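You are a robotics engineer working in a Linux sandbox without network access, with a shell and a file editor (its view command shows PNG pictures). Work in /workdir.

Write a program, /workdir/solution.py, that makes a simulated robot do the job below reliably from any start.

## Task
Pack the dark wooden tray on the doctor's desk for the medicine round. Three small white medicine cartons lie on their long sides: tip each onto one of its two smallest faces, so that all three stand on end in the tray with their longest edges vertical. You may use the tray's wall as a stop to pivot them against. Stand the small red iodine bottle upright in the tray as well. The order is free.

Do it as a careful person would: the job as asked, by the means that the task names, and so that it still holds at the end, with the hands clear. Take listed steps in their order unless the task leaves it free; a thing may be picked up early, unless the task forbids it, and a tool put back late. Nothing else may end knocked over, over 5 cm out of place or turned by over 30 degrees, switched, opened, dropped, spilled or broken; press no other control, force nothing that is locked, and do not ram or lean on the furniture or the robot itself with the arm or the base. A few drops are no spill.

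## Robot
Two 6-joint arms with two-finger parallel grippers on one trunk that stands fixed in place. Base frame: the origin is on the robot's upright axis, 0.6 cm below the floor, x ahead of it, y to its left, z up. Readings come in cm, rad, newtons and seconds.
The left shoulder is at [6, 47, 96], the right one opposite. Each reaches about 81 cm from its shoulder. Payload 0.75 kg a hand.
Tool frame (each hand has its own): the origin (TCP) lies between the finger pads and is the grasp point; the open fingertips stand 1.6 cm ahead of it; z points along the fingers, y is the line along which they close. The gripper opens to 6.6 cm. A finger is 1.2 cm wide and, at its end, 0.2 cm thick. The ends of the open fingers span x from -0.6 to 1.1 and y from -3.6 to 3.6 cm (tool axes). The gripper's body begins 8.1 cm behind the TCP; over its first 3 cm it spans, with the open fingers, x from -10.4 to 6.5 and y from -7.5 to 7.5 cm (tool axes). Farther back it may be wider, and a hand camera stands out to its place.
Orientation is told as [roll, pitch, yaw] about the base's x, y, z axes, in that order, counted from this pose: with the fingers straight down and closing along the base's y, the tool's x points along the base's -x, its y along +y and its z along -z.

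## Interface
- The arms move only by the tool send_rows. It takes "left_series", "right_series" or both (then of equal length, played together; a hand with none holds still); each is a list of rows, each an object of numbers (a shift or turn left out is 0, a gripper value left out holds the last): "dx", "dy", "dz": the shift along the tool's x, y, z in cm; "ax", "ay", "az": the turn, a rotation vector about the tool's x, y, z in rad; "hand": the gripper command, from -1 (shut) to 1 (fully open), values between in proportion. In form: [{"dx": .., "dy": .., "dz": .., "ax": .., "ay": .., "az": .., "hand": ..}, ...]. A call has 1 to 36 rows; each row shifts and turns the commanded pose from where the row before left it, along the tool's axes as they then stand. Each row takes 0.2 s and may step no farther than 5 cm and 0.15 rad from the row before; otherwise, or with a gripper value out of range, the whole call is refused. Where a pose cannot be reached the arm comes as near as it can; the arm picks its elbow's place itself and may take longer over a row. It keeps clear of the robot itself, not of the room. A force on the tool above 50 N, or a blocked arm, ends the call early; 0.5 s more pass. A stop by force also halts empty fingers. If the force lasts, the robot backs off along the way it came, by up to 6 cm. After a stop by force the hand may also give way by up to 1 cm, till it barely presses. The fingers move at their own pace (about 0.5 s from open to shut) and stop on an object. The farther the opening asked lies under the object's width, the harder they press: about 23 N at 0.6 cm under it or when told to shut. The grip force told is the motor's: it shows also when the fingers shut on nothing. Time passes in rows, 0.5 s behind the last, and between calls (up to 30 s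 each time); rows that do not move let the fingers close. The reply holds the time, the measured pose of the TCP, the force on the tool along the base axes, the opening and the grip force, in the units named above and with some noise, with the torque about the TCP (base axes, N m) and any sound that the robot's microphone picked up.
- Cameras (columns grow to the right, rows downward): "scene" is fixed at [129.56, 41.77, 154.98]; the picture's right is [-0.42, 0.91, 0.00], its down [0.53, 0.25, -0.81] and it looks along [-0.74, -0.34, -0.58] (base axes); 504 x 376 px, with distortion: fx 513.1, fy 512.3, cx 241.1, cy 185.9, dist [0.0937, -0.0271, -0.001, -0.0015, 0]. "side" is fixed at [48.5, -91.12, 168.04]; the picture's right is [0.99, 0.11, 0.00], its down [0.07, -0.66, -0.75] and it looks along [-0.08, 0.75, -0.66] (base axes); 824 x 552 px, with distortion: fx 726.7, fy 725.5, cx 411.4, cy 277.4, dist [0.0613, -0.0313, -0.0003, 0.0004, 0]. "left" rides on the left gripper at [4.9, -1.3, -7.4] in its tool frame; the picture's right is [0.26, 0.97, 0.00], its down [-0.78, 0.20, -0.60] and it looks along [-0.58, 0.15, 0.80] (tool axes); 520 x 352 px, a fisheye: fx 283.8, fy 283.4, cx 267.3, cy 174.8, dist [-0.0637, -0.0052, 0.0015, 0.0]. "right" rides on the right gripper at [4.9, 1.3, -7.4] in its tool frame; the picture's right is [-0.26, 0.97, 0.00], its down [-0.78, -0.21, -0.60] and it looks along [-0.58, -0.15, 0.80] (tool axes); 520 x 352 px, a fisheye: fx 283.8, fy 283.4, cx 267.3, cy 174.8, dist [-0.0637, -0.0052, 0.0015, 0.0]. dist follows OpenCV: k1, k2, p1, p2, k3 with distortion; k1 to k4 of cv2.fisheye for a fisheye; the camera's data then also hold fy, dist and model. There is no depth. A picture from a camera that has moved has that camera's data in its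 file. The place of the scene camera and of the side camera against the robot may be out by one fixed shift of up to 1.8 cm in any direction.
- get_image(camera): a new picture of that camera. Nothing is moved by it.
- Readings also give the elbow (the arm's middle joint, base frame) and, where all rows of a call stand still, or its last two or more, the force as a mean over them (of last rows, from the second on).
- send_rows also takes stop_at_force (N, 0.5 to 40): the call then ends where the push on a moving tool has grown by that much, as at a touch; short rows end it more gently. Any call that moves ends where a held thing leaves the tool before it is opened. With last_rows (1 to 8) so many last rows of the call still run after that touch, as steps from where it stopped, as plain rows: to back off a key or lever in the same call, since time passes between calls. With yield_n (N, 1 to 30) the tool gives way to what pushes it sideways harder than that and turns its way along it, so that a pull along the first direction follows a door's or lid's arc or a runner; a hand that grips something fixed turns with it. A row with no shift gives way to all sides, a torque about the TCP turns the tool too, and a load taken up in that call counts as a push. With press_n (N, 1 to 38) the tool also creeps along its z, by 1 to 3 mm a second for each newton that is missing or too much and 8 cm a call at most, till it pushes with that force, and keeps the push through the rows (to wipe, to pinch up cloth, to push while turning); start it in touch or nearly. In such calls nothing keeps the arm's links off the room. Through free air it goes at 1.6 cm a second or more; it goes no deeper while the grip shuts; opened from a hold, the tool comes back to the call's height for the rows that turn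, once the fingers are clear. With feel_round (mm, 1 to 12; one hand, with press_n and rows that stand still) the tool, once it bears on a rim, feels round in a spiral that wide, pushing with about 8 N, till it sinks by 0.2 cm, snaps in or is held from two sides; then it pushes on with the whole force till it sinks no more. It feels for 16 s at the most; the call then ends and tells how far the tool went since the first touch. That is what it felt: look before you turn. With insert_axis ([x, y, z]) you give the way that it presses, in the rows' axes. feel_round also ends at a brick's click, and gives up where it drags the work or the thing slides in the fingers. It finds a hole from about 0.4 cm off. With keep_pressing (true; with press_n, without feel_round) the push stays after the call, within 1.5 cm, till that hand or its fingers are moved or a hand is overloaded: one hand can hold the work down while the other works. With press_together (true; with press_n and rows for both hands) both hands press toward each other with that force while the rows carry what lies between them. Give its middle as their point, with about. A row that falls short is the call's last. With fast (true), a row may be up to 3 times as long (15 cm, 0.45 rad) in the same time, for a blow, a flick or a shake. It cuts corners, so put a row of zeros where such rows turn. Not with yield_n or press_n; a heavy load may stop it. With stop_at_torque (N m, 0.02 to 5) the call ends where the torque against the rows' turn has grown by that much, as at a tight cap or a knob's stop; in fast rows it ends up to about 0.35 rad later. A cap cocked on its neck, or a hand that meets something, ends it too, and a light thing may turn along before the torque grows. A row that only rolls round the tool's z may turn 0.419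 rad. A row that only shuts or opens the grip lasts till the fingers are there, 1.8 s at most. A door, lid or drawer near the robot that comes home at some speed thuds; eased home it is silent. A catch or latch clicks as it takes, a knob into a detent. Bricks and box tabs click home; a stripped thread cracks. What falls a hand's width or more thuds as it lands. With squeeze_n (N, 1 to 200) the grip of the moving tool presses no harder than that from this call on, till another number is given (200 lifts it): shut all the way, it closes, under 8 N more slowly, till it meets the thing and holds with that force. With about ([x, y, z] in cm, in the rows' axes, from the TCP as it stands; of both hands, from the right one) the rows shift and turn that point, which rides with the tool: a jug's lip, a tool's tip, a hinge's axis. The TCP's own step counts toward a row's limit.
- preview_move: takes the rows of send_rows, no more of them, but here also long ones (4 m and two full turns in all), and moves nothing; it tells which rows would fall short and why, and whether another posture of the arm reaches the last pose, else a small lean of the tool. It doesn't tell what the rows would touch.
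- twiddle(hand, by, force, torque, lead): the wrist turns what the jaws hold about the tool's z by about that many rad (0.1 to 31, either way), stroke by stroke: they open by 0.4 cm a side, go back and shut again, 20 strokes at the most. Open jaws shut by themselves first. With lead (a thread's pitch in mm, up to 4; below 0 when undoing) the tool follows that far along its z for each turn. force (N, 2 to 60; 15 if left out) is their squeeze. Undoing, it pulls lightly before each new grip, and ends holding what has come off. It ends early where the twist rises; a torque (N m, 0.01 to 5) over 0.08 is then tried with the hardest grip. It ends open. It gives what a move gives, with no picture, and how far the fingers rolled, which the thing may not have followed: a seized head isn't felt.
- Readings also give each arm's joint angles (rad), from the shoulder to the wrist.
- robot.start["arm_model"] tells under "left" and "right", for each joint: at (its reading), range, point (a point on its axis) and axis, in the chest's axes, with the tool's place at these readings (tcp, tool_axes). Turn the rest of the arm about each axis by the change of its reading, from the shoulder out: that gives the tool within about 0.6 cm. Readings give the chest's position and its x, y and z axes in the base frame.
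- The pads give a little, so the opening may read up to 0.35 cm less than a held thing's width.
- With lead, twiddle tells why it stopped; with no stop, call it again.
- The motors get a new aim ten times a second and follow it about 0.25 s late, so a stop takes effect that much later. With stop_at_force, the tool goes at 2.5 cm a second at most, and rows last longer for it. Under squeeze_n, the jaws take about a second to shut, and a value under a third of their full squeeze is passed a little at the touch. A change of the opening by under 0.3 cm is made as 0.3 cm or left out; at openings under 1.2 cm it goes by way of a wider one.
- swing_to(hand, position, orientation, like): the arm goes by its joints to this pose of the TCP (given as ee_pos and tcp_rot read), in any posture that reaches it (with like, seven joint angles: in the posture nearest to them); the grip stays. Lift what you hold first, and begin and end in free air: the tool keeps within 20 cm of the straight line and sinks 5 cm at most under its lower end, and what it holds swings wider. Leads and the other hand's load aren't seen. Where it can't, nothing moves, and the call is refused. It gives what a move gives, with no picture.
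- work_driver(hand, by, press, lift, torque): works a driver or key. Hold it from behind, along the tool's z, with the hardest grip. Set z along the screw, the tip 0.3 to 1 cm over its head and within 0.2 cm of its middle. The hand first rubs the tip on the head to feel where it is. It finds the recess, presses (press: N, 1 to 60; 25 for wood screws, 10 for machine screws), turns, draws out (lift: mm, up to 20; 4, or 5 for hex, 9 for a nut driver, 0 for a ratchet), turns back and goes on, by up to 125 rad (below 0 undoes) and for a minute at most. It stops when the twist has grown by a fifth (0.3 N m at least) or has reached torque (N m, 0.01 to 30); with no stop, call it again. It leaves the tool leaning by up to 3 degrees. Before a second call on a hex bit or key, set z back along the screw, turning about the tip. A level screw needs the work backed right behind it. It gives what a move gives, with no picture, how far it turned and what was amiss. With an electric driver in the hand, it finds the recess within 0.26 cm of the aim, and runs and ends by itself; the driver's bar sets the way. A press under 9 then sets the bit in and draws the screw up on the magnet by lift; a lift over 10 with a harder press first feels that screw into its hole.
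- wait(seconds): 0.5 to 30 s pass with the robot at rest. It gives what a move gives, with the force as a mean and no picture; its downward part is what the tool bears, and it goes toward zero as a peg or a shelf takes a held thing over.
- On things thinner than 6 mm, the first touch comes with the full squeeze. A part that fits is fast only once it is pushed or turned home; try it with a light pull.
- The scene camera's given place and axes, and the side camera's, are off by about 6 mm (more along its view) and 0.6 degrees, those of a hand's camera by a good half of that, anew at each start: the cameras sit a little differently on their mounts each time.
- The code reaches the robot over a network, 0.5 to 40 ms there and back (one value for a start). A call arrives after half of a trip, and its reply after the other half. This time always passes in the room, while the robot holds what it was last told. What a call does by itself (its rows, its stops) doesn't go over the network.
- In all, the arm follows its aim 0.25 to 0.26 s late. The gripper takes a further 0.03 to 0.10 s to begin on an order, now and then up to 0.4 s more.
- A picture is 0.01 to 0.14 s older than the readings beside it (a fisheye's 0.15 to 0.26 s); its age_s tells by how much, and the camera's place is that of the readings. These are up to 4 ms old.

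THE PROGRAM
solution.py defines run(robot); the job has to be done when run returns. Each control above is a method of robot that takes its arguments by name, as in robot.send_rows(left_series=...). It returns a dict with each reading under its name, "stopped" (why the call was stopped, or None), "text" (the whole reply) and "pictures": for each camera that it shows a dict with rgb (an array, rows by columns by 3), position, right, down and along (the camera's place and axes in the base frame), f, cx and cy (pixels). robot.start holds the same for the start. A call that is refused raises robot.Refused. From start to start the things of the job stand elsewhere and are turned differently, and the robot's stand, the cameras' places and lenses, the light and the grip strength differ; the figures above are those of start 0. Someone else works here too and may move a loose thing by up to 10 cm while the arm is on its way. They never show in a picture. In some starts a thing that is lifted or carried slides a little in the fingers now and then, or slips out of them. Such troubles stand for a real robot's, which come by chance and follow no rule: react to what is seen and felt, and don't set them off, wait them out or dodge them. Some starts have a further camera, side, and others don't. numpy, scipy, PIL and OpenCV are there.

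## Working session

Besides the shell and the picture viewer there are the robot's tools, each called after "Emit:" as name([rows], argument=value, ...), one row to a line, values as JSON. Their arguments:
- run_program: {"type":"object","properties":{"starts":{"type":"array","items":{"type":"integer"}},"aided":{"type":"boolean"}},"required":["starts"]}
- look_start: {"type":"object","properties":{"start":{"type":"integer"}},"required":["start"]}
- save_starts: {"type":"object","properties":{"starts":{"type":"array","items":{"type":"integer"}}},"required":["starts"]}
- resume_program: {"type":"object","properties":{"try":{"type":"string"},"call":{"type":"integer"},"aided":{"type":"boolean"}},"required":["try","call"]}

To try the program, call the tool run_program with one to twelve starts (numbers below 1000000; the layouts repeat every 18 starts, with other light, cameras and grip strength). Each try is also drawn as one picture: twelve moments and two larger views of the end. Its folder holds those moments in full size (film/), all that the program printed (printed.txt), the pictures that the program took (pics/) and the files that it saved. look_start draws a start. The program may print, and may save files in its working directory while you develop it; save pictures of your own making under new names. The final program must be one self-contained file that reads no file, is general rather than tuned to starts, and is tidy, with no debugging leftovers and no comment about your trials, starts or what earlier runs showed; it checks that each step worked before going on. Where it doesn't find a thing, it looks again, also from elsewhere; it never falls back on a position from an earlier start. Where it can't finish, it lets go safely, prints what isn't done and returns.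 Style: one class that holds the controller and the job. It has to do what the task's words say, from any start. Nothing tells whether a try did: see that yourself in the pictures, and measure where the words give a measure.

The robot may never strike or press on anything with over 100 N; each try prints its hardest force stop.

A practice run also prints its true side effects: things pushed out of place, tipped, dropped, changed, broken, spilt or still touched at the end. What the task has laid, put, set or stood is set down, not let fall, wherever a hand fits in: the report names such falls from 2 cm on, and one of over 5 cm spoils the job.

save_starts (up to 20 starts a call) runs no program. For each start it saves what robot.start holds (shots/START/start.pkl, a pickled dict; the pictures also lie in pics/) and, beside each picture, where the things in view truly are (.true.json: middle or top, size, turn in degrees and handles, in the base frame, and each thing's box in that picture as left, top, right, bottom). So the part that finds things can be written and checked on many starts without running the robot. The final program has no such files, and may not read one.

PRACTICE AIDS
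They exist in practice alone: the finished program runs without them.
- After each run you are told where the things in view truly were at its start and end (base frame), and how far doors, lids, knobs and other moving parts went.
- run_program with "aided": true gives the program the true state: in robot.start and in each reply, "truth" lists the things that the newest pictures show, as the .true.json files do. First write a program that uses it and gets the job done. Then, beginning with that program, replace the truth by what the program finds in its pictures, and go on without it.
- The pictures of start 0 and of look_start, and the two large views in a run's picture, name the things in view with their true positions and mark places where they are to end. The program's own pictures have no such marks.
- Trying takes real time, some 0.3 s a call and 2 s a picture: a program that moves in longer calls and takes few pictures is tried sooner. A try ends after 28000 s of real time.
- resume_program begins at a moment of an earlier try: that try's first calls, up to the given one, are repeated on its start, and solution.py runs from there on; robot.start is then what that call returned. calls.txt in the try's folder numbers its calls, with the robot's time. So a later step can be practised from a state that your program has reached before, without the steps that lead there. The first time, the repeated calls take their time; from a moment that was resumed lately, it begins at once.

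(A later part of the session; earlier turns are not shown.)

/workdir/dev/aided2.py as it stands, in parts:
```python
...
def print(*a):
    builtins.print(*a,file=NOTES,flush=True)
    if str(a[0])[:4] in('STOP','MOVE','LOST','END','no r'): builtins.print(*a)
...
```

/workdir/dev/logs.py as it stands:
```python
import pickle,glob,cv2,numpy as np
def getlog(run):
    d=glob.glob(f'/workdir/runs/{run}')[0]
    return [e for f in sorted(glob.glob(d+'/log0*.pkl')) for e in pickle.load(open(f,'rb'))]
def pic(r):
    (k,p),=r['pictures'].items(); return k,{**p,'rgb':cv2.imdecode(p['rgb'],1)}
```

Emit:
run_program(starts=[65,106,117,109,111,115], aided=true)

```text
start 65: the program ran to its end; ended at 414 s after 258 calls; force stops 0; side effects: none; picture: runs/075_start65/film.png
truly, at the start (base frame, cm): medicine box middle [28.3, -18.5, 76.6], turned 16.0 degrees; wooden tray middle [51.7, -5.4, 77.3], turned -94.0 degrees; medicine box middle [33.6, -6.1, 76.6], turned 74.0 degrees; medicine box middle [27.9, 0.8, 76.6], turned 96.0 degrees; iodine bottle middle [36.7, 18.3, 78.3], turned -70.0 degrees; wooden tray top [51.7, -5.4, 75.4], turned -94.0 degrees; keyboard six key middle [67.9, 5.7, 75.8], slid to -0.0 (shut 0.0, open 0.2); keyboard nine key middle [67.7, 3.6, 75.9], slid to -0.0 (shut 0.0, open 0.2); keyboard three key middle [68.1, 7.8, 75.7], slid to -0.0 (shut 0.0, open 0.2)
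truly, at the end (base frame, cm): medicine box middle [56.7, -6.1, 79.3], turned 159.0 degrees; wooden tray middle [51.7, -5.4, 77.3], turned -94.0 degrees; medicine box middle [49.9, -12.1, 79.3], turned -21.0 degrees; medicine box middle [46.9, -4.6, 79.3], turned -21.0 degrees; iodine bottle middle [50.7, 1.7, 79.6], turned -41.0 degrees; wooden tray top [51.7, -5.4, 75.4], turned -94.0 degrees
truly, parts that move: keyboard six key slides from 0 (shut) to 2 (open) mm: -0 at the start, -0 to -0 on the way, -0 at the end; keyboard nine key slides from 0 (shut) to 2 (open) mm: -0 at the start, -0 to -0 on the way, -0 at the end; keyboard three key slides from 0 (shut) to 2 (open) mm: -0 at the start, -0 to -0 on the way, -0 at the end; desk upper drawer slides from 0 (shut) to 330 (open) mm: 0 at the start, 0 to 0 on the way, 0 at the end; keyboard eight key slides from 0 (shut) to 2 (open) mm: -0 at the start, -0 to -0 on the way, -0 at the end; keyboard five key slides from 0 (shut) to 2 (open) mm: -0 at the start, -0 to -0 on the way, -0 at the end; keyboard seven key slides from 0 (shut) to 2 (open) mm: -0 at the start, -0 to -0 on the way, -0 at the end; keyboard two key slides from 0 (shut) to 2 (open) mm: -0 at the start, -0 to -0 on the way, -0 at the end
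!slid [-0.7  0.0  0.1] [-0.8 -9.5 -1.3]
!stop stopped in row 4 (right hand): the held thing left the tool; the commanded pose is now the measured one [ 0.0 -1.0  0.0 -0.0 -0.0  0.0]
!changed 4 by [0.0 0.0 0.0] 0.0 bel 0.53 err [-4.2  7.9 -0.0] tilt 0 h 5.0 foot 0.0
!pick failed 6.59
All three cartons and the bottle stand in the tray.

start 106: the program ran to its end; ended at 370 s after 234 calls; force stops 0; side effects: none; picture: runs/075_start106/film.png
truly, at the start (base frame, cm): medicine box middle [31.0, -6.0, 76.5], turned -11.0 degrees; wooden tray middle [51.3, 2.2, 77.1], turned -84.0 degrees; medicine box middle [29.7, 1.6, 76.5], turned -177.0 degrees; medicine box middle [31.1, 9.1, 76.5], turned -79.0 degrees; iodine bottle middle [36.0, 23.5, 78.2], turned -94.0 degrees; wooden tray top [51.3, 2.2, 75.3], turned -84.0 degrees; mouse mat middle [52.5, 3.0, 74.1], turned -154.0 degrees; desk upper drawer middle [41.5, 10.3, 59.3], slid to 0.0 (shut 0.0, open 33.0); keyboard nine key middle [65.5, 13.8, 75.8], slid to -0.0 (shut 0.0, open 0.2); keyboard six key middle [65.4, 15.9, 75.7], slid to -0.0 (shut 0.0, open 0.2); keyboard eight key middle [67.6, 13.9, 75.8], slid to -0.0 (shut 0.0, open 0.2)
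truly, at the end (base frame, cm): medicine box middle [56.7, -0.7, 79.1], turned 164.0 degrees; wooden tray middle [51.3, 2.2, 77.1], turned -84.0 degrees; medicine box middle [46.6, -1.8, 79.1], turned -16.0 degrees; medicine box middle [56.1, 9.6, 79.1], turned -16.0 degrees; iodine bottle middle [46.0, 9.2, 79.5], turned -50.0 degrees; wooden tray top [51.3, 2.2, 75.3], turned -84.0 degrees
truly, parts that move: desk upper drawer slides from 0 (shut) to 330 (open) mm: 0 at the start, 0 to 0 on the way, 0 at the end; keyboard nine key slides from 0 (shut) to 2 (open) mm: -0 at the start, -0 to -0 on the way, -0 at the end; keyboard six key slides from 0 (shut) to 2 (open) mm: -0 at the start, -0 to -0 on the way, -0 at the end; keyboard eight key slides from 0 (shut) to 2 (open) mm: -0 at the start, -0 to -0 on the way, -0 at the end; keyboard three key slides from 0 (shut) to 2 (open) mm: -0 at the start, -0 to -0 on the way, -0 at the end; keyboard five key slides from 0 (shut) to 2 (open) mm: -0 at the start, -0 to -0 on the way, -0 at the end; keyboard seven key slides from 0 (shut) to 2 (open) mm: -0 at the start, -0 to -0 on the way, -0 at the end; keyboard two key slides from 0 (shut) to 2 (open) mm: -0 at the start, -0 to -0 on the way, -0 at the end
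!stop stopped in row 4 (right hand): the held thing left the tool; the commanded pose is now the measured one [-0.0 -1.0 -1.0  0.0  0.0 -0.0]
!stop stopped in row 4 (left hand): the held thing left the tool; the commanded pose is now the measured one [ -2.0  16.0   3.0  45.0  -4.0 -47.0]
!stop stopped in row 4 (left hand): the held thing left the tool; the commanded pose is now the measured one [-0.0 -0.0 -1.0  0.0  0.0  0.0]
All three cartons and the bottle stand in the tray.

start 117: the program ran to its end; ended at 439 s after 277 calls; force stops 0; side effects: none; picture: runs/075_start117/film.png
truly, at the start (base frame, cm): medicine box middle [33.9, -17.7, 76.3], turned -66.0 degrees; wooden tray middle [50.7, -0.2, 77.0], turned -87.0 degrees; medicine box middle [30.1, -8.5, 76.3], turned -130.0 degrees; medicine box middle [30.4, 2.9, 76.3], turned 114.0 degrees; iodine bottle middle [25.3, 19.5, 78.0], turned -137.0 degrees; wooden tray top [50.7, -0.2, 75.1], turned -87.0 degrees; mouse mat middle [51.9, 0.5, 73.9], turned -157.0 degrees; keyboard nine key middle [65.4, 10.6, 75.6], slid to -0.0 (shut 0.0, open 0.2); keyboard six key middle [65.4, 12.7, 75.5], slid to -0.0 (shut 0.0, open 0.2); keyboard three key middle [65.4, 14.8, 75.4], slid to -0.0 (shut 0.0, open 0.2); desk upper drawer middle [41.3, 8.3, 59.1], slid to 0.0 (shut 0.0, open 33.0); keyboard eight key middle [67.5, 10.7, 75.6], slid to -0.0 (shut 0.0, open 0.2); keyboard five key middle [67.5, 12.8, 75.5], slid to -0.0 (shut 0.0, open 0.2); keyboard two key middle [67.5, 14.9, 75.4], slid to -0.0 (shut 0.0, open 0.2); keyboard seven key middle [69.6, 10.7, 75.6], slid to -0.0 (shut 0.0, open 0.2); keyboard four key middle [69.6, 12.8, 75.5], slid to -0.0 (shut 0.0,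 open 0.2)
truly, at the end (base frame, cm): medicine box middle [45.9, -3.7, 79.0], turned -34.0 degrees; wooden tray middle [50.7, -0.2, 77.0], turned -87.0 degrees; medicine box middle [56.3, -3.3, 79.0], turned -34.0 degrees; medicine box middle [45.5, 6.4, 79.0], turned 146.0 degrees; iodine bottle middle [56.1, 6.7, 79.3], turned 3.0 degrees; wooden tray top [50.7, -0.2, 75.1], turned -87.0 degrees
truly, parts that move: keyboard nine key slides from 0 (shut) to 2 (open) mm: -0 at the start, -0 to -0 on the way, -0 at the end; keyboard six key slides from 0 (shut) to 2 (open) mm: -0 at the start, -0 to -0 on the way, -0 at the end; keyboard three key slides from 0 (shut) to 2 (open) mm: -0 at the start, -0 to -0 on the way, -0 at the end; desk upper drawer slides from 0 (shut) to 330 (open) mm: 0 at the start, 0 to 0 on the way, 0 at the end; keyboard eight key slides from 0 (shut) to 2 (open) mm: -0 at the start, -0 to -0 on the way, -0 at the end; keyboard five key slides from 0 (shut) to 2 (open) mm: -0 at the start, -0 to -0 on the way, -0 at the end; keyboard two key slides from 0 (shut) to 2 (open) mm: -0 at the start, -0 to -0 on the way, -0 at the end; keyboard seven key slides from 0 (shut) to 2 (open) mm: -0 at the start, -0 to -0 on the way, -0 at the end
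!changed 4 by [0.0 0.0 0.0] 0.0 bel 0.71 err [-2.6 -4.2  0.1] tilt 0 h 5.0 foot 0.0
!pick failed 6.6
All three cartons and the bottle stand in the tray.

start 109: the program ran to its end; ended at 478 s after 297 calls; force stops 0; side effects: none; picture: runs/075_start109/film.png
truly, at the start (base frame, cm): medicine box middle [31.1, -12.3, 76.5], turned 124.0 degrees; wooden tray middle [54.8, 2.3, 77.2], turned -91.0 degrees; medicine box middle [32.0, -2.1, 76.5], turned -171.0 degrees; medicine box middle [38.0, 12.7, 76.5], turned 44.0 degrees; iodine bottle middle [50.0, 23.0, 78.3], turned -150.0 degrees; wooden tray top [54.8, 2.3, 75.3], turned -91.0 degrees; mouse mat middle [56.1, 2.9, 74.2], turned -161.0 degrees
truly, at the end (base frame, cm): medicine box middle [49.7, -0.9, 79.2], turned 163.0 degrees; wooden tray middle [54.8, 2.3, 77.2], turned -91.0 degrees; medicine box middle [60.1, -4.4, 79.2], turned -17.0 degrees; medicine box middle [60.4, 5.7, 79.2], turned -17.0 degrees; iodine bottle middle [50.6, 9.5, 79.5], turned -112.0 degrees; wooden tray top [54.8, 2.3, 75.3], turned -91.0 degrees
truly, parts that move: desk upper drawer slides from 0 (shut) to 330 (open) mm: 0 at the start, 0 to 0 on the way, 0 at the end; keyboard nine key slides from 0 (shut) to 2 (open) mm: -0 at the start, -0 to -0 on the way, -0 at the end; keyboard six key slides from 0 (shut) to 2 (open) mm: -0 at the start, -0 to -0 on the way, -0 at the end; keyboard three key slides from 0 (shut) to 2 (open) mm: -0 at the start, -0 to -0 on the way, -0 at the end; keyboard eight key slides from 0 (shut) to 2 (open) mm: -0 at the start, -0 to -0 on the way, -0 at the end; keyboard five key slides from 0 (shut) to 2 (open) mm: -0 at the start, -0 to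 -0 on the way, -0 at the end; keyboard two key slides from 0 (shut) to 2 (open) mm: -0 at the start, -0 to -0 on the way, -0 at the end; keyboard seven key slides from 0 (shut) to 2 (open) mm: -0 at the start, -0 to -0 on the way, -0 at the end
!changed 4 by [0.0 0.0 0.0] 0.0 bel 0.82 err [-4.4  2.4  0.0] tilt 0 h 5.0 foot 0.0
!pick failed 6.6
!stop stopped in row 10 (right hand): the held thing left the tool; the commanded pose is now the measured one [ 0.0  2.0 -0.0  1.0 -0.0 -1.0]
A carton slipped out of the fingers.
!pick failed 0.0
!stop stopped in row 4 (right hand): the held thing left the tool; the commanded pose is now the measured one [-0.0 10.0  2.0 -1.0 -9.0 -2.0]
!stop stopped in row 2 (right hand): the held thing left the tool; the commanded pose is now the measured one [ 0.0 -3.0 -0.0  1.0  1.0 -1.0]
All three cartons and the bottle stand in the tray.

start 111: the program ran to its end; ended at 486 s after 318 calls; force stops 0; side effects: none; picture: runs/075_start111/film.png
truly, at the start (base frame, cm): medicine box middle [31.6, -20.2, 76.9], turned 143.0 degrees; wooden tray middle [49.9, 1.0, 77.6], turned -92.0 degrees; medicine box middle [29.6, -0.8, 76.9], turned -46.0 degrees; medicine box middle [25.6, 16.0, 76.9], turned 95.0 degrees; iodine bottle middle [28.8, 23.3, 78.7], turned 178.0 degrees; wooden tray top [49.9, 1.0, 75.7], turned -92.0 degrees; mouse mat middle [51.2, 1.6, 74.5], turned -162.0 degrees; keyboard nine key middle [65.5, 10.7, 76.2], slid to -0.0 (shut 0.0, open 0.2); keyboard six key middle [65.6, 12.8, 76.1], slid to -0.0 (shut 0.0, open 0.2); desk upper drawer middle [41.2, 10.3, 59.7], slid to 0.0 (shut 0.0, open 33.0); keyboard eight key middle [67.6, 10.5, 76.2], slid to -0.0 (shut 0.0, open 0.2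)
truly, at the end (base frame, cm): medicine box middle [55.3, -2.5, 79.6], turned -32.0 degrees; wooden tray middle [49.9, 1.0, 77.6], turned -92.0 degrees; medicine box middle [44.8, -2.2, 79.6], turned 148.0 degrees; medicine box middle [45.2, 8.5, 79.6], turned -32.0 degrees; iodine bottle middle [52.0, 7.9, 79.9], turned -95.0 degrees; wooden tray top [49.9, 1.0, 75.7], turned -92.0 degrees
truly, parts that move: keyboard nine key slides from 0 (shut) to 2 (open) mm: -0 at the start, -0 to -0 on the way, -0 at the end; keyboard six key slides from 0 (shut) to 2 (open) mm: -0 at the start, -0 to -0 on the way, -0 at the end; desk upper drawer slides from 0 (shut) to 330 (open) mm: 0 at the start, 0 to 0 on the way, 0 at the end; keyboard eight key slides from 0 (shut) to 2 (open) mm: -0 at the start, -0 to -0 on the way, -0 at the end; keyboard three key slides from 0 (shut) to 2 (open) mm: -0 at the start, -0 to -0 on the way, -0 at the end; keyboard two key slides from 0 (shut) to 2 (open) mm: -0 at the start, -0 to -0 on the way, -0 at the end; keyboard five key slides from 0 (shut) to 2 (open) mm: -0 at the start, -0 to -0 on the way, -0 at the end; keyboard zero key slides from 0 (shut) to 2 (open) mm: -0 at the start, -0 to -0 on the way, -0 at the end
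!changed 4 by [0.0 0.0 0.0] 0.0 bel 0.77 err [ 2.2 -6.8  0.1] tilt 0 h 5.0 foot 0.0
!pick failed 6.6
!relay 0s carton side left held [0.0 0.0 2.2] open 5.6 endlean -0 m -1.0 room 0.8 [-20.1  -2.5] head -64
!relay 0s carton side left held [ 0.0 -0.0  2.2] open 5.6 endlean -1 m -1.0 room 0.8 [-20.1  -2.5] head -64
!stop stopped in row 4 (right hand): the held thing left the tool; the commanded pose is now the measured one [ 0.0  2.0 -1.0  0.0  0.0 -1.0]
All three cartons and the bottle stand in the tray.

start 115: the program ran to its end; ended at 430 s after 268 calls; force stops 0; side effects: none; picture: runs/075_start115/film.png
truly, at the start (base frame, cm): medicine box middle [35.2, -17.8, 77.5], turned -122.0 degrees; wooden tray middle [52.7, 4.6, 78.2], turned -83.0 degrees; medicine box middle [31.4, -5.2, 77.5], turned -54.0 degrees; medicine box middle [34.1, 5.0, 77.5], turned -53.0 degrees; iodine bottle middle [28.0, 15.4, 79.2], turned 120.0 degrees; wooden tray top [52.7, 4.6, 76.3], turned -83.0 degrees; mouse mat middle [53.9, 5.4, 75.1], turned -153.0 degrees
truly, at the end (base frame, cm): medicine box middle [58.6, 1.7, 80.2], turned -13.0 degrees; wooden tray middle [52.7, 4.6, 78.2], turned -83.0 degrees; medicine box middle [57.4, 12.1, 80.2], turned -13.0 degrees; medicine box middle [48.0, 0.8, 80.2], turned 167.0 degrees; iodine bottle middle [47.2, 11.1, 80.5], turned 86.0 degrees; wooden tray top [52.7, 4.6, 76.3], turned -83.0 degrees
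truly, parts that move: desk upper drawer slides from 0 (shut) to 330 (open) mm: 0 at the start, 0 to 0 on the way, 0 at the end; keyboard nine key slides from 0 (shut) to 2 (open) mm: -0 at the start, -0 to -0 on the way, -0 at the end; keyboard eight key slides from 0 (shut) to 2 (open) mm: -0 at the start, -0 to -0 on the way, -0 at the end; keyboard six key slides from 0 (shut) to 2 (open) mm: -0 at the start, -0 to -0 on the way, -0 at the end; keyboard seven key slides from 0 (shut) to 2 (open) mm: -0 at the start, -0 to -0 on the way, -0 at the end; keyboard five key slides from 0 (shut) to 2 (open) mm: -0 at the start, -0 to -0 on the way, -0 at the end; keyboard three key slides from 0 (shut) to 2 (open) mm: -0 at the start, -0 to -0 on the way, -0 at the end; keyboard print key slides from 0 (shut) to 2 (open) mm: -0 at the start, -0 to -0 on the way, -0 at the end
!changed 4 by [0.0 0.0 0.0] 0.0 bel 0.63 err [0.1 5.7 0.0] tilt 0 h 5.0 foot 0.0
!pick failed 6.56
All three cartons and the bottle stand in the tray.
```

```bash
cd /workdir; cp dev/clean_065.py solution.py; for r in runs/075_*; do echo "== $r"; grep -E "shut|slid" $r/notes.txt | grep -v "ask 3\.[01]" | sed -E 's/^\[[0-9]+\] +//; s/ +/ /g; s/-0\.0/0/g; s/0\.0/0/g' | tr '\n' ';' | cut -c1-620; echo; done
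```

```text
== runs/075_start106
shut 2.9 3.9 ask 2.89;slide [0 0 0] [0.2 0.2 0.2];slide [-0.2 0 0] [ 0.2 0.2 -0.3];shut 2.9 3.8 ask 2.89;slide [ 0 0 0] [ 0 0.6 0];slide [0 0 0] [0 0 0];shut 2.9 3.6 ask 2.89;slide [-0.1 0 0] [ 0.3 -0.5 0.2];slide [ 0 -0.1 0] [ 0.3 1.1 0];shut 3.84 11.6 ask 00;slide [0 0 0] [-0.3 0.2 -0.2];slide [0 0 0] [ 0.2 0.3 -0.3];

== runs/075_start109
shut 2.95 4.5 ask 2.89;slide [0 0 0.1] [-0.1 -0.3 0];slide [0 0 0] [ 0 0.7 -0.4];shut 2.95 4.5 ask 2.89;shut 0 17.6 ask 00;shut 3.77 11.5 ask 00;slide [0 0 0] [0 0.3 0.3];slide [0 0 -0.1] [-0.3 0.2 0.6];shut 3.0 3.7 ask 2.99;slide [-0.3 0.1 0.2] [-1.6 -7.2 3.2];slide [-0.1 -0.1 0.2] [-1.0 -3.7 -0.8];shut 2.95 3.0 ask 2.96;slide [0 0 0] [ 0.3 -1.8 0];slide [-0.1 0 0] [-0.5 -0.4 0];

== runs/075_start111
shut 3.78 12.6 ask 00;slide [0 0.1 0.1] [ 0.5 -0.1 0.4];slide [0 0 0] [0.4 0.4 0.8];shut 2.94 4.9 ask 2.88;slide [0 0.1 0] [-0.1 -0.5 0.1];slide [0 0 0] [ 0.1 -0.3 -0.4];shut 3.0 4.4 ask 2.94;slide [ 0 0 0] [ 0.4 1.0 -0.5];slide [0 0 0] [-0.5 0.5 -0.1];shut 2.97 4.8 ask 2.91;slide [-0.1 0 0] [ 0.5 -1.3 0.2];slide [ 0.1 0 0] [-0.1 0.5 0.3];shut 2.97 3.2 ask 2.97;slide [0 -0.1 0] [-0.4 -0.9 -0.8];slide [0 0 0] [ 1.3 -0.1 0.7];

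== runs/075_start115
shut 2.96 3.8 ask 2.89;slide [0 0 0] [-0.1 0.2 -0.1];slide [0 0 0] [-0.4 -0.5 -0.4];shut 2.96 3.3 ask 2.89;slide [ 0.1 0 -0.1] [-0.5 -0.3 -0.1];slide [-0.2 0 0] [0.4 0.2 0.3];shut 3.8 12.7 ask 00;slide [0 0 0] [-0.2 0.7 -0.5];slide [-0.1 0 0.1] [-0.1 0.6 0.1];shut 2.96 2.7 ask 2.95;slide [ 0 0 0] [ 0.1 0.2 -0.1];slide [ 0 -0.1 0.2] [ 0.4 -1.9 0.1];

== runs/075_start117
shut 3.84 12.4 ask 00;slide [0 0 -0.1] [0 -0.3 -0.3];slide [ 0.1 0 0] [-0.1 0.1 -0.1];shut 2.93 4.1 ask 2.89;slide [0.1 0.1 0] [0 0.3 -0.4];slide [-0.1 0 -0.1] [-0.2 -0.4 0];shut 2.93 3.5 ask 2.89;slide [0 0 0] [0.2 1.0 0.5];slide [-0.1 0 0] [ 0.2 0 -0.4];shut 2.93 2.4 ask 2.96;slide [0 -0.1 0] [-0.1 0.6 -0.4];slide [0 0.1 0] [0.1 0.5 0];

== runs/075_start65
shut 2.91 3.5 ask 2.89;slide [ 0.1 0 0] [-0.2 1.1 -0.1];!slid [-0.7 0 0.1] [-0.8 -9.5 -1.3];shut 2.93 3.6 ask 2.91;slide [0 0 0.1] [0 1.6 -0.1];slide [ 0 -0.1 0.1] [-1.3 2.0 -1.3];shut 3.72 11.8 ask 00;slide [ 0 0 0] [ 0 -0.3 0.2];slide [ 0 0.1 0] [ 0.7 -0.9 1.9];shut 2.91 3.8 ask 2.89;slide [ 0 0 0] [-0.1 0.8 0.6];slide [0 0 0] [ 0.2 -1.3 0.3];
```

```bash
cd /workdir; wc -l solution.py; python - <<'EOF'
import sys; sys.path.insert(0,'dev')
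from logs import getlog
for s in (65,106,109,111):
    L=getlog(f'075_start{s}')
    for i,(n,k,r) in enumerate(L):
        if n=='send_rows' and r and r['stopped']:
            a='left' if 'left_series' in k else 'right'
            rows=k[a+'_series']
            prev=[x for x in L[:i] if x[0]=='send_rows'][-1][2]; nxt=[x for x in L[i+1:] if x[0]=='send_rows'][0][2]
            f=lambda r:f"{r[a+'_opening']}|{r[a+'_gripper_force']}"
            print(s,i,'jaws' if 'hand' in rows[0] else f'move {len(rows)} rows',f(prev),'->',f(r),'->',f(nxt))
EOF
grep -n -A7 "row 4 (left hand).*45" runs/075_start106/notes.txt | cut -c1-150; grep -A6 "row 4 (right" runs/075_start109/notes.txt | cut -c1-150
```

```text
1406 solution.py
65 89 jaws 3.12|0.0 -> 2.93|3.6 -> 2.93|3.5
106 36 jaws 3.1|0.0 -> 2.9|3.9 -> 2.9|3.6
106 92 move 13 rows 2.9|3.8 -> 2.9|3.0 -> 2.9|3.2
106 144 jaws 3.1|0.1 -> 2.9|3.6 -> 2.9|3.4
109 115 move 10 rows 2.95|4.5 -> 2.8|0.0 -> 2.8|0.0
109 203 move 10 rows 3.0|3.7 -> 2.98|3.6 -> 2.98|2.1
109 278 move 5 rows 2.98|3.6 -> 2.95|3.2 -> 5.95|0.0
111 279 jaws 3.18|0.0 -> 2.97|3.2 -> 2.97|3.4
37:[92] !stop stopped in row 4 (left hand): the held thing left the tool; the commanded pose is now the measured one [ -2.0  16.0   3.0  45.0  -4.0 -4
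38-[94]   slide [ 0.0 -0.0  0.0] [ 0.0  0.6 -0.0]
39-[94] plan 2s carton side left held [ 0.1 -0.0  1.4] open 6.6 endlean 55 m -0.8 room 1.5 [5.5 7.0] head 8
40-[101]   slide [0.0 0.0 0.0] [-0.0 -0.0  0.0]
41-[101]   track 4 by [-0.5 -0.5  0.0] 1.2 bel -0.00 0.03 0.00 err [ 0.2 -0.1 -0.2] tilt 90 h 7.9 foot 4.5
42-[103]     settle [ 0.1 -0.1  0.1] 0.4
43-[104]     settle [-0.1  0.2 -0.1] 0.4
44-[110]   lowered [ 0.3 -0.1 -0.1] 1.0:1.03/2.9 0.6:0.65/3.6 0.2:0.22/3.1 -0.2:-0.07/3.3 -0.6:-0.18/3.2 -1.0:-0.11/4.2
[203] !stop stopped in row 4 (right hand): the held thing left the tool; the commanded pose is now the measured one [-0.0 10.0  2.0 -1.0 -9.0 -2.0]
[205]   slide [-0.3  0.1  0.2] [-1.6 -7.2  3.2]
[205] plan 1s carton side right held [1.2 0.1 1.7] open 6.6 endlean 63 m -0.9 room 4.5 [ 5.5 -7.0] head -7
[211]   slide [-0.1 -0.1  0.2] [-1.0 -3.7 -0.8]
[211]   track 4 by [-0.6  0.5 -0.4] 0.7 bel 0.00 0.04 0.00 err [ 0.2 -0.2 -0.1] tilt 92 h 8.0 foot 5.1
[213]     settle [ 0.2  0.1 -0.1] 0.5
[216]     settle [-0.1 -0.1 -0.6] 0.5
```

```bash
cd /workdir/dev && cat p1_arm.py && cat build.sh
```

```text
    # ------------------------------------------------------------------ kinematics

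    def forward(self, arm, q):
        """Tool pose at the given joint angles, with each joint's place and axis."""
        waist = about_z(arm.side * q[0])
        elbow = arm.shoulder + (waist @ about_y(q[1] + ELBOW_OFFSET))[:, 2] * UPPER_ARM
        forearm = waist @ about_y(q[1] + q[2])
        wrist = elbow + forearm[:, 2] * FOREARM
        rolled = forearm @ about_z(arm.side * q[3])
        axes = rolled @ about_y(q[4]) @ about_z(arm.side * q[5])
        return Record(p=wrist + axes[:, 2] * HAND, R=axes, elbow=elbow, wrist=wrist,
                      pivots=(arm.shoulder, arm.shoulder, elbow, wrist, wrist, wrist),
                      hinges=(arm.side * UP, waist[:, 1], waist[:, 1], arm.side * forearm[:, 2], rolled[:, 1],
                              arm.side * axes[:, 2]))

    def reach_wrist(self, arm, wrist):
        """Waist, shoulder and elbow angles that bring the wrist as near as can be to a point."""
        x, y, z = wrist - arm.shoulder
        cosine = (x * x + y * y + z * z - UPPER_ARM ** 2 - FOREARM ** 2) / (2 * UPPER_ARM * FOREARM)
        bend = math.acos(min(max(cosine, -1.0), 0.98))
        slope = math.atan2(math.hypot(x, y), z) - math.atan2(FOREARM * math.sin(bend),
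                                                             UPPER_ARM + FOREARM * math.cos(bend))
        return [arm.side * math.atan2(y, x), slope - ELBOW_OFFSET, bend + ELBOW_OFFSET]

    def joints_for(self, arm, tool):
        """Joint angles for a tool pose; they may lie outside the working range."""
        q = self.reach_wrist(arm, tool.p - tool.R[:, 2] * HAND)
        rest = (about_z(arm.side * q[0]) @ about_y(q[1] + q[2])).T @ tool.R
        return np.array(q + [arm.side * math.atan2(rest[1, 2], rest[0, 2]), math.acos(min(rest[2, 2], 1.0)),
                             arm.side * math.atan2(rest[2, 1], -rest[2, 0])])

    @staticmethod
    def joint_room(q):
        """How far joint angles are from the nearest end of their working range."""
        return min((q - JOINT_MIN).min(), (JOINT_MAX - q).min())

    def straight(self, arm, start, goal):
        """Joint path along which the tool goes in a straight line from joints start to a pose."""
        begin = self.forward(arm, start)
        shift, twist = goal.p - begin.p, turn_between(begin.R, goal.R)
        path = [self.joints_for(arm, pose(begin.p + t * shift, turn(t * twist) @ begin.R))
                for t in np.linspace(0, 1, 9)[1:]]
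        return np.unwrap([start] + path, axis=0)

    def sweep(self, arm, start, goal):
        """Joint path on which the wrist joints turn evenly and the tool keeps near the straight line."""
        begin, end = self.forward(arm, start), self.forward(arm, goal)
        path = []
        for t in np.linspace(0, 1, 21):
            q = start + t * (goal - start)
            for _ in range(4):
                now = self.forward(arm, q)
                q[:3] = self.reach_wrist(arm, now.wrist + 0.6 * (begin.p + t * (end.p - begin.p) - now.p))
            path.append(q)

    def error_terms(self, arm, q):
        """How far each unknown error of an arm, at its usual size, shifts and turns the tool."""
        tool = self.forward(arm, q)
        by_joint = np.c_[np.cross(tool.hinges, tool.p - tool.pivots), tool.hinges].T
        return np.c_[by_joint * JOINT_ERROR, 0.6 * np.eye(6, 3), 0.3 * np.eye(6, 3) @ tool.R]

    def note_sighting(self, arm, q, tool):
        """Learn, by regression on all such sightings, from where the tool was seen at these joint readings."""
        read, stray = self.forward(arm, q), np.repeat([0.35, 0.015], 3) ** 2
        arm.sightings.append((q, self.error_terms(arm, q), np.r_[tool.p - read.p, turn_between(read.R, tool.R)]))
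        joints, terms, misses = map(np.array, zip(*arm.sightings))
        terms = np.vstack(terms)
        alike = np.exp(-((joints - joints[:, None]) ** 2).sum(axis=2)) + 0.15 * np.eye(len(joints))
        weights = np.linalg.solve(terms @ terms.T + np.kron(alike, np.diag(stray)), misses.ravel())
        arm.errors, arm.seen_at, arm.strays = terms.T @ weights, joints, weights.reshape(-1, 6) * stray

    def error_at(self, arm, q):
        """The shift and turn from where the joints read the tool to where it truly is."""
        return self.error_terms(arm, q) @ arm.errors + np.exp(-((arm.seen_at - q) ** 2).sum(axis=1)) @ arm.strays

    def tool_of(self, arm, q=None):
        """Where the tool truly is, now or at the given joint readings."""
        q = arm.q if q is None else q
        tool, error = self.forward(arm, q), self.error_at(arm, q)
        return pose(tool.p + error[:3], turn(error[3:]) @ tool.R)

    def as_read(self, arm, tool):
        """The pose that the joints will read when the tool is truly at this one."""
        read = tool
        for _ in range(3):
            error = self.error_at(arm, self.joints_for(arm, read))
            read = pose(tool.p - error[:3], turn(-error[3:]) @ tool.R)
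        return read

    # ------------------------------------------------------------------ motion

    def read(self, reply):
        self.cracked |= "crack" in str(reply.get("heard"))
        for arm in self.arms.values():
            arm.q = np.delete(np.array(reply[arm.name + "_joint angles"], float), 2)
            arm.opening, arm.squeeze = reply[arm.name + "_opening"], reply[arm.name + "_gripper_force"]
            arm.loaded = arm.opening > EMPTY and arm.squeeze > SLACK
            arm.blocked = reply[arm.name + "_ft_force"][2] > BLOCKED

    def send(self, arm, rows, **options):
        """Play rows; False if the robot refused them, ended them early or didn't get there."""
        done = True
        for first in range(0, len(rows), 36):
            try:
                reply = self.robot.send_rows(**{arm.name + "_series": rows[first:first + 36]}, **options)
                self.read(reply)
                done = not reply["stopped"]
            except self.robot.Refused:
                done = False
            if not done:
                break
        if not done or abs(arm.q - arm.command).max() > 0.15:
            arm.command = arm.q.copy()
            return False
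        return True

    def follow(self, arm, path, pace):
        """Run along a joint path at up to pace cm a row, aiming ahead by each joint's friction lag."""
        tools = [self.forward(arm, q) for q in path]
        lengths = [max(np.linalg.norm(b.p - a.p), 22 * np.linalg.norm(turn_between(a.R, b.R)), 14 * abs(qb - qa).max())
                   for a, b, qa, qb in zip(tools, tools[1:], path, path[1:])]
        marks = np.r_[0, np.cumsum(np.array(lengths) + 1e-6)]
        t = np.linspace(0, 1, int(1.3 * marks[-1] / pace) + 3)[1:]
        aims = np.array([np.interp((0.4 * t + 0.6 * t * t * (3 - 2 * t)) * marks[-1], marks, q) for q in path.T]).T
        rows, turned_at, joints = [], arm.q.copy(), np.arange(6)
        lag, moved = arm.q - arm.command, np.zeros(6, bool)
        for aim in aims:
            going = abs(aim - turned_at) > 0.002
            arm.rising[going] = (aim > turned_at)[going]
            turned_at[going] = aim[going]
            moved |= going
            rows += self.rows_to(arm, aim - np.where(moved, arm.lag[arm.rising, joints], lag))
        done = self.send(arm, rows)
        if done and not arm.touching:
            arm.lag[arm.rising, joints] = np.where(moved, np.clip(arm.q - arm.command, -0.07, 0.07),
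                                                   arm.lag[arm.rising, joints])
        return done

    def rows_to(self, arm, command):
        """Rows that take the commanded pose to that of the given joint angles."""
        begin, end = self.forward(arm, arm.command), self.forward(arm, command)
        shift, twist = end.p - begin.p, turn_between(begin.R, end.R)
        count = int(max(np.linalg.norm(shift) / 4.5, np.linalg.norm(twist) / 0.14)) + 1
        steps = [np.array([shift, twist]) @ turn(twist * row / count) @ begin.R / count for row in range(count)]
        arm.command = command
        return [dict(zip(("dx", "dy", "dz", "ax", "ay", "az"), step.ravel().tolist())) for step in steps]

    def go_straight(self, arm, tool, pace=1.0):
        return self.follow(arm, self.straight(arm, arm.q, self.as_read(arm, tool)), pace)

    def settle(self, arm, tool):
        """Go straight to a pose, making up for friction but not pushing on what is in the way; False if that fails."""
        for pace, near in ((0.8, 0.3), (0.4, 0.3), (0.4, 0.45), (0.4, 0.7)):
            before, lag = self.tool_of(arm).p, arm.lag.copy()
            if np.linalg.norm(before - tool.p) < near:
                break
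            if not self.go_straight(arm, tool, pace):
                return False
            if arm.blocked or self.tool_of(arm).p[2] > before[2] - 0.08 > tool.p[2] + 0.4:
                arm.lag = lag
                break
        return np.linalg.norm(self.tool_of(arm).p - tool.p) < 0.9

    def travel(self, arm, tool):
        """Go to a pose by a clear route, gently when carrying; False if there is none or the arm is stopped."""
        grip = self.grip if self.grip and self.grip.arm is arm else None
        path = self.route(arm, arm.q, tool, arm.opening, grip)
        return path is not None and self.follow(arm, path, 2.0 if grip else 3.0)

    def set_jaws(self, arm, opening, **options):
        self.send(arm, [{"hand": 2 * opening / FULL_OPENING - 1}] + [{"dx": 0.0}] * 3, **options)
#!/bin/bash
cd /workdir/dev
python - "$@" <<'PY'
import sys
parts=[open(f).read().strip('\n') for f in ['p0_head.py','p0b_shapes.py','p3_init.py','p1_arm.py','p2_plan.py','p5_vision.py','p6_job.py']]
s='\n\n\n'.join(parts[:3])+'\n\n'+'\n\n'.join(parts[3:])+'\n'
open('clean.py','w').write(s)
open('../solution.py','w').write(s+''.join(open(f).read() for f in sys.argv[1:]))
PY
python -m py_compile ../solution.py && rm -rf ../__pycache__ && wc -l ../solution.py
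```

```bash
cd /workdir/dev && cat p6_job.py
```

```text
    # ------------------------------------------------------------------ the job

    def withdraw(self, arm):
        """Take a hand up and home, and open it if it is empty."""
        if abs(arm.q - arm.home).max() > 0.1:
            if self.tray:
                self.go_straight(arm, raised(self.tool_of(arm), 3), 1.5)
            if not (self.tray and self.travel(arm, self.tool_of(arm, arm.home))):
                tool = self.tool_of(arm)
                self.go_straight(arm, raised(tool, max(DESK_HEIGHT + 24 - tool.p[2], 0)), 1.5)
                self.follow(arm, self.sweep(arm, arm.q, arm.home), 3.0)
        if arm.opening < FULL_OPENING - 0.3 and not (self.still_held() and self.grip.arm is arm):
            self.set_jaws(arm, FULL_OPENING)

    def look_round(self, lookouts):
        """Pictures from each hand at some of its lookouts and at home, and from the fixed cameras."""
        views = []
        for arm in self.arms.values():
            for q in arm.lookouts[lookouts] + [arm.home]:
                self.follow(arm, self.sweep(arm, arm.q, q), 2.0 if self.grip else 3.5)
                views.append(self.take_view(arm.name, hide_load=True))
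        return views + [self.take_view(name, hide_load=True) for name in self.cameras if name not in self.arms]

    def survey(self):
        """Find the tray and the things, from further lookouts if one is missed or unclear."""
        for arm in self.arms.values():
            self.withdraw(arm)
        for lookouts, enough in ((slice(0, 2), PLAIN), (slice(0, 4), FOUND), (slice(1, 4), FOUND)):
            views = self.look_round(lookouts)
            self.still_held()
            if self.make_out(views) and not self.missing() and all(thing.belief > enough for thing in self.things):
                break
        self.desk_spots = self.desk_spots or [thing.p for thing in self.things if not self.in_tray(thing.p)]

    @staticmethod
    def spans(grip):
        """Whether the fingers stand as far apart as the part that they are meant to hold is wide; a carton may give."""
        return -0.45 < grip.width - grip.arm.opening < (0.75 if grip.thing.round else 1.3)

    def still_held(self):
        """Whether a load is still between the fingers; where these feel none, they are shut to make sure."""
        if self.grip:
            arm = self.grip.arm
            self.send(arm, [{"dx": 0.0}] * 3)
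            if not arm.loaded:
                self.set_jaws(arm, 0.0)
            if arm.opening < EMPTY:
                print(f"A {self.grip.thing.kind} slipped out of the fingers.")
                self.slipped.add(self.grip.thing.kind)
                self.grip = None
        return self.grip is not None

    def close_on(self, grip):
        """Close the jaws on a thing, no farther than it takes to hold it. If that fails, open them and return False."""
        arm, kind = grip.arm, grip.thing.kind
        for bite in BITES[kind]:
            gently = bite < grip.width
            if gently:
                self.set_jaws(arm, grip.width - bite + JAW_STEP, squeeze_n=NO_LIMIT)
            self.set_jaws(arm, arm.opening - JAW_NUDGE if gently else 0.0, squeeze_n=SQUEEZE[kind])
            firm = arm.squeeze > FIRM
            if firm and self.spans(grip):
                return True
            self.set_jaws(arm, grip.opening)
            if firm:
                break
        return False

    def reach_for(self, grip):
        """Put the open fingers round a thing, looking at it twice on the way; False if that fails."""
        arm, thing = grip.arm, grip.thing
        self.set_jaws(arm, grip.opening)
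        if not self.travel(arm, backed_off(grip.tool, HOVER["pick"])):
            return False
        for heights in ((HOVER["pick"], 2.5), (2.5, 0.0)):
            found = self.track(arm, thing)
            grip.tool = chain(thing, inverse(grip.held))
            if not (found and all(self.settle(arm, backed_off(grip.tool, height)) for height in heights)):
                self.go_straight(arm, backed_off(self.tool_of(arm), 4))
                return False
        return True

    def pick_up(self, grip):
        """Take a thing and lift it; if it slides far in the fingers, put it back. True if it is held in the end."""
        arm, thing = grip.arm, grip.thing
        if not self.reach_for(grip):
            return False
        tool = self.tool_of(arm)
        if not self.close_on(grip):
            self.go_straight(arm, backed_off(tool, HOVER["pick"]))
            return False
        grip.held = taken = squared(chain(inverse(tool), thing), thing)
        grip.last_view, grip.attempts = self.take_view(arm.name), 0
        self.grip, self.things, self.wary = grip, self.all_but(thing), True
        self.go_straight(arm, raised(tool, HOVER["pick"]))
        if self.still_held():
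            self.follow_load(self.take_view(arm.name))
            if not self.spans(grip) or np.linalg.norm(inverse(grip.held).p - inverse(taken).p) > 1.0:
                self.lower(arm, tool, self.tool_of(arm).p[2] - tool.p[2] - 1.2)
                self.release(arm)
        return self.grip is not None

    def lower(self, arm, tool, start):
        """Lower the load from this height over a pose; True once it bears: the hand lags, or slides past the pose."""
        self.settle(arm, raised(tool, start))
        arm.touching, borne = True, False
        for height in np.arange(start - 0.6, -3.0, -0.4):
            if self.tool_of(arm).p[2] - tool.p[2] < height:
                continue
            going = arm.loaded and self.go_straight(arm, raised(tool, height), 0.4)
            borne = not -1.4 < self.tool_of(arm).p[2] - tool.p[2] < height + 0.7
            if borne or not going:
                break
        arm.touching = False
        return borne and self.tool_of(arm).p[2] - tool.p[2] < start - 0.1

    def release(self, arm):
        """Open the fingers and take them up and off the load, which has been set down."""
        grip, tool = self.grip, self.tool_of(arm)
        self.set_jaws(arm, min(grip.width + 3.0, FULL_OPENING))
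        self.grip, self.wary = None, True
        self.things.append(put(grip.thing, chain(tool, grip.held)))
        self.set_spots.append(grip.thing.p)
        self.go_straight(arm, raised(tool, 5.5))

    def put_down(self):
        """Carry the load to the best place and set it down. Where it has slid, plan anew; at other trouble, stop."""
        grip, arm = self.grip, self.grip.arm
        while step := grip.attempts < 5 and self.tray and self.next_step():
            grip.attempts, place = grip.attempts + 1, step[1]
            arrived = self.travel(arm, raised(place.tool, HOVER["place"]))
            if not self.still_held() or arrived and not self.track(arm):
                return
            exact = self.set_down(grip, place.upright, *place.spot).tool
            if np.linalg.norm(exact.p - place.tool.p) < 1.2 and abs(exact.R - place.tool.R).max() < 0.15:
                if arrived and self.settle(arm, raised(exact, HOVER["place"])) and self.lower(arm, exact, 1.6):
                    self.release(arm)
                else:
                    self.setbacks.append(place.tool)
                return
        self.put_back()

    def put_back(self):
        """Set the load down where it was taken from."""
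        grip, arm = self.grip, self.grip.arm
        if not (self.tray and self.travel(arm, raised(grip.tool, HOVER["pick"]))):
            self.withdraw(arm)
            self.follow(arm, self.sweep(arm, arm.q, self.joints_for(arm, raised(grip.tool, 14))), 2.0)
        self.lower(arm, grip.tool, 4.0)
        self.release(arm)
        self.setbacks.append(grip.tool)

    def undone(self):
        """What is left of the job by the last survey, or has gone wrong with it."""
        if not self.tray:
            return ["the tray was not found"]
        left = [thing.kind for thing in self.things if not self.stands_in_tray(thing)]
        return ([f"a {kind} was not found" for kind in self.missing()]
                + [f"a {kind} doesn't stand in the tray" for kind in left]
                + (["something was heard to crack"] if self.cracked else []))

    def pack(self):
        """Look, take one thing a step further, and so on till the pictures show all of them standing in the tray."""
        for rounds_left in range(MOST_ROUNDS, -1, -1):
            self.survey()
            if not self.grip:
                step = self.tray and rounds_left and self.next_step()
                if not step:
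                    break
                if not self.pick_up(step[0]):
                    self.setbacks.append(step[0].tool)
                    continue
            if rounds_left:
                self.put_down()
            else:
                self.put_back()
        for arm in self.arms.values():
            self.withdraw(arm)
        undone = self.undone()
        print("Not done: " + "; ".join(undone) if undone else "All three cartons and the bottle stand in the tray.")


def run(robot):
    TrayPacker(robot).pack()
```

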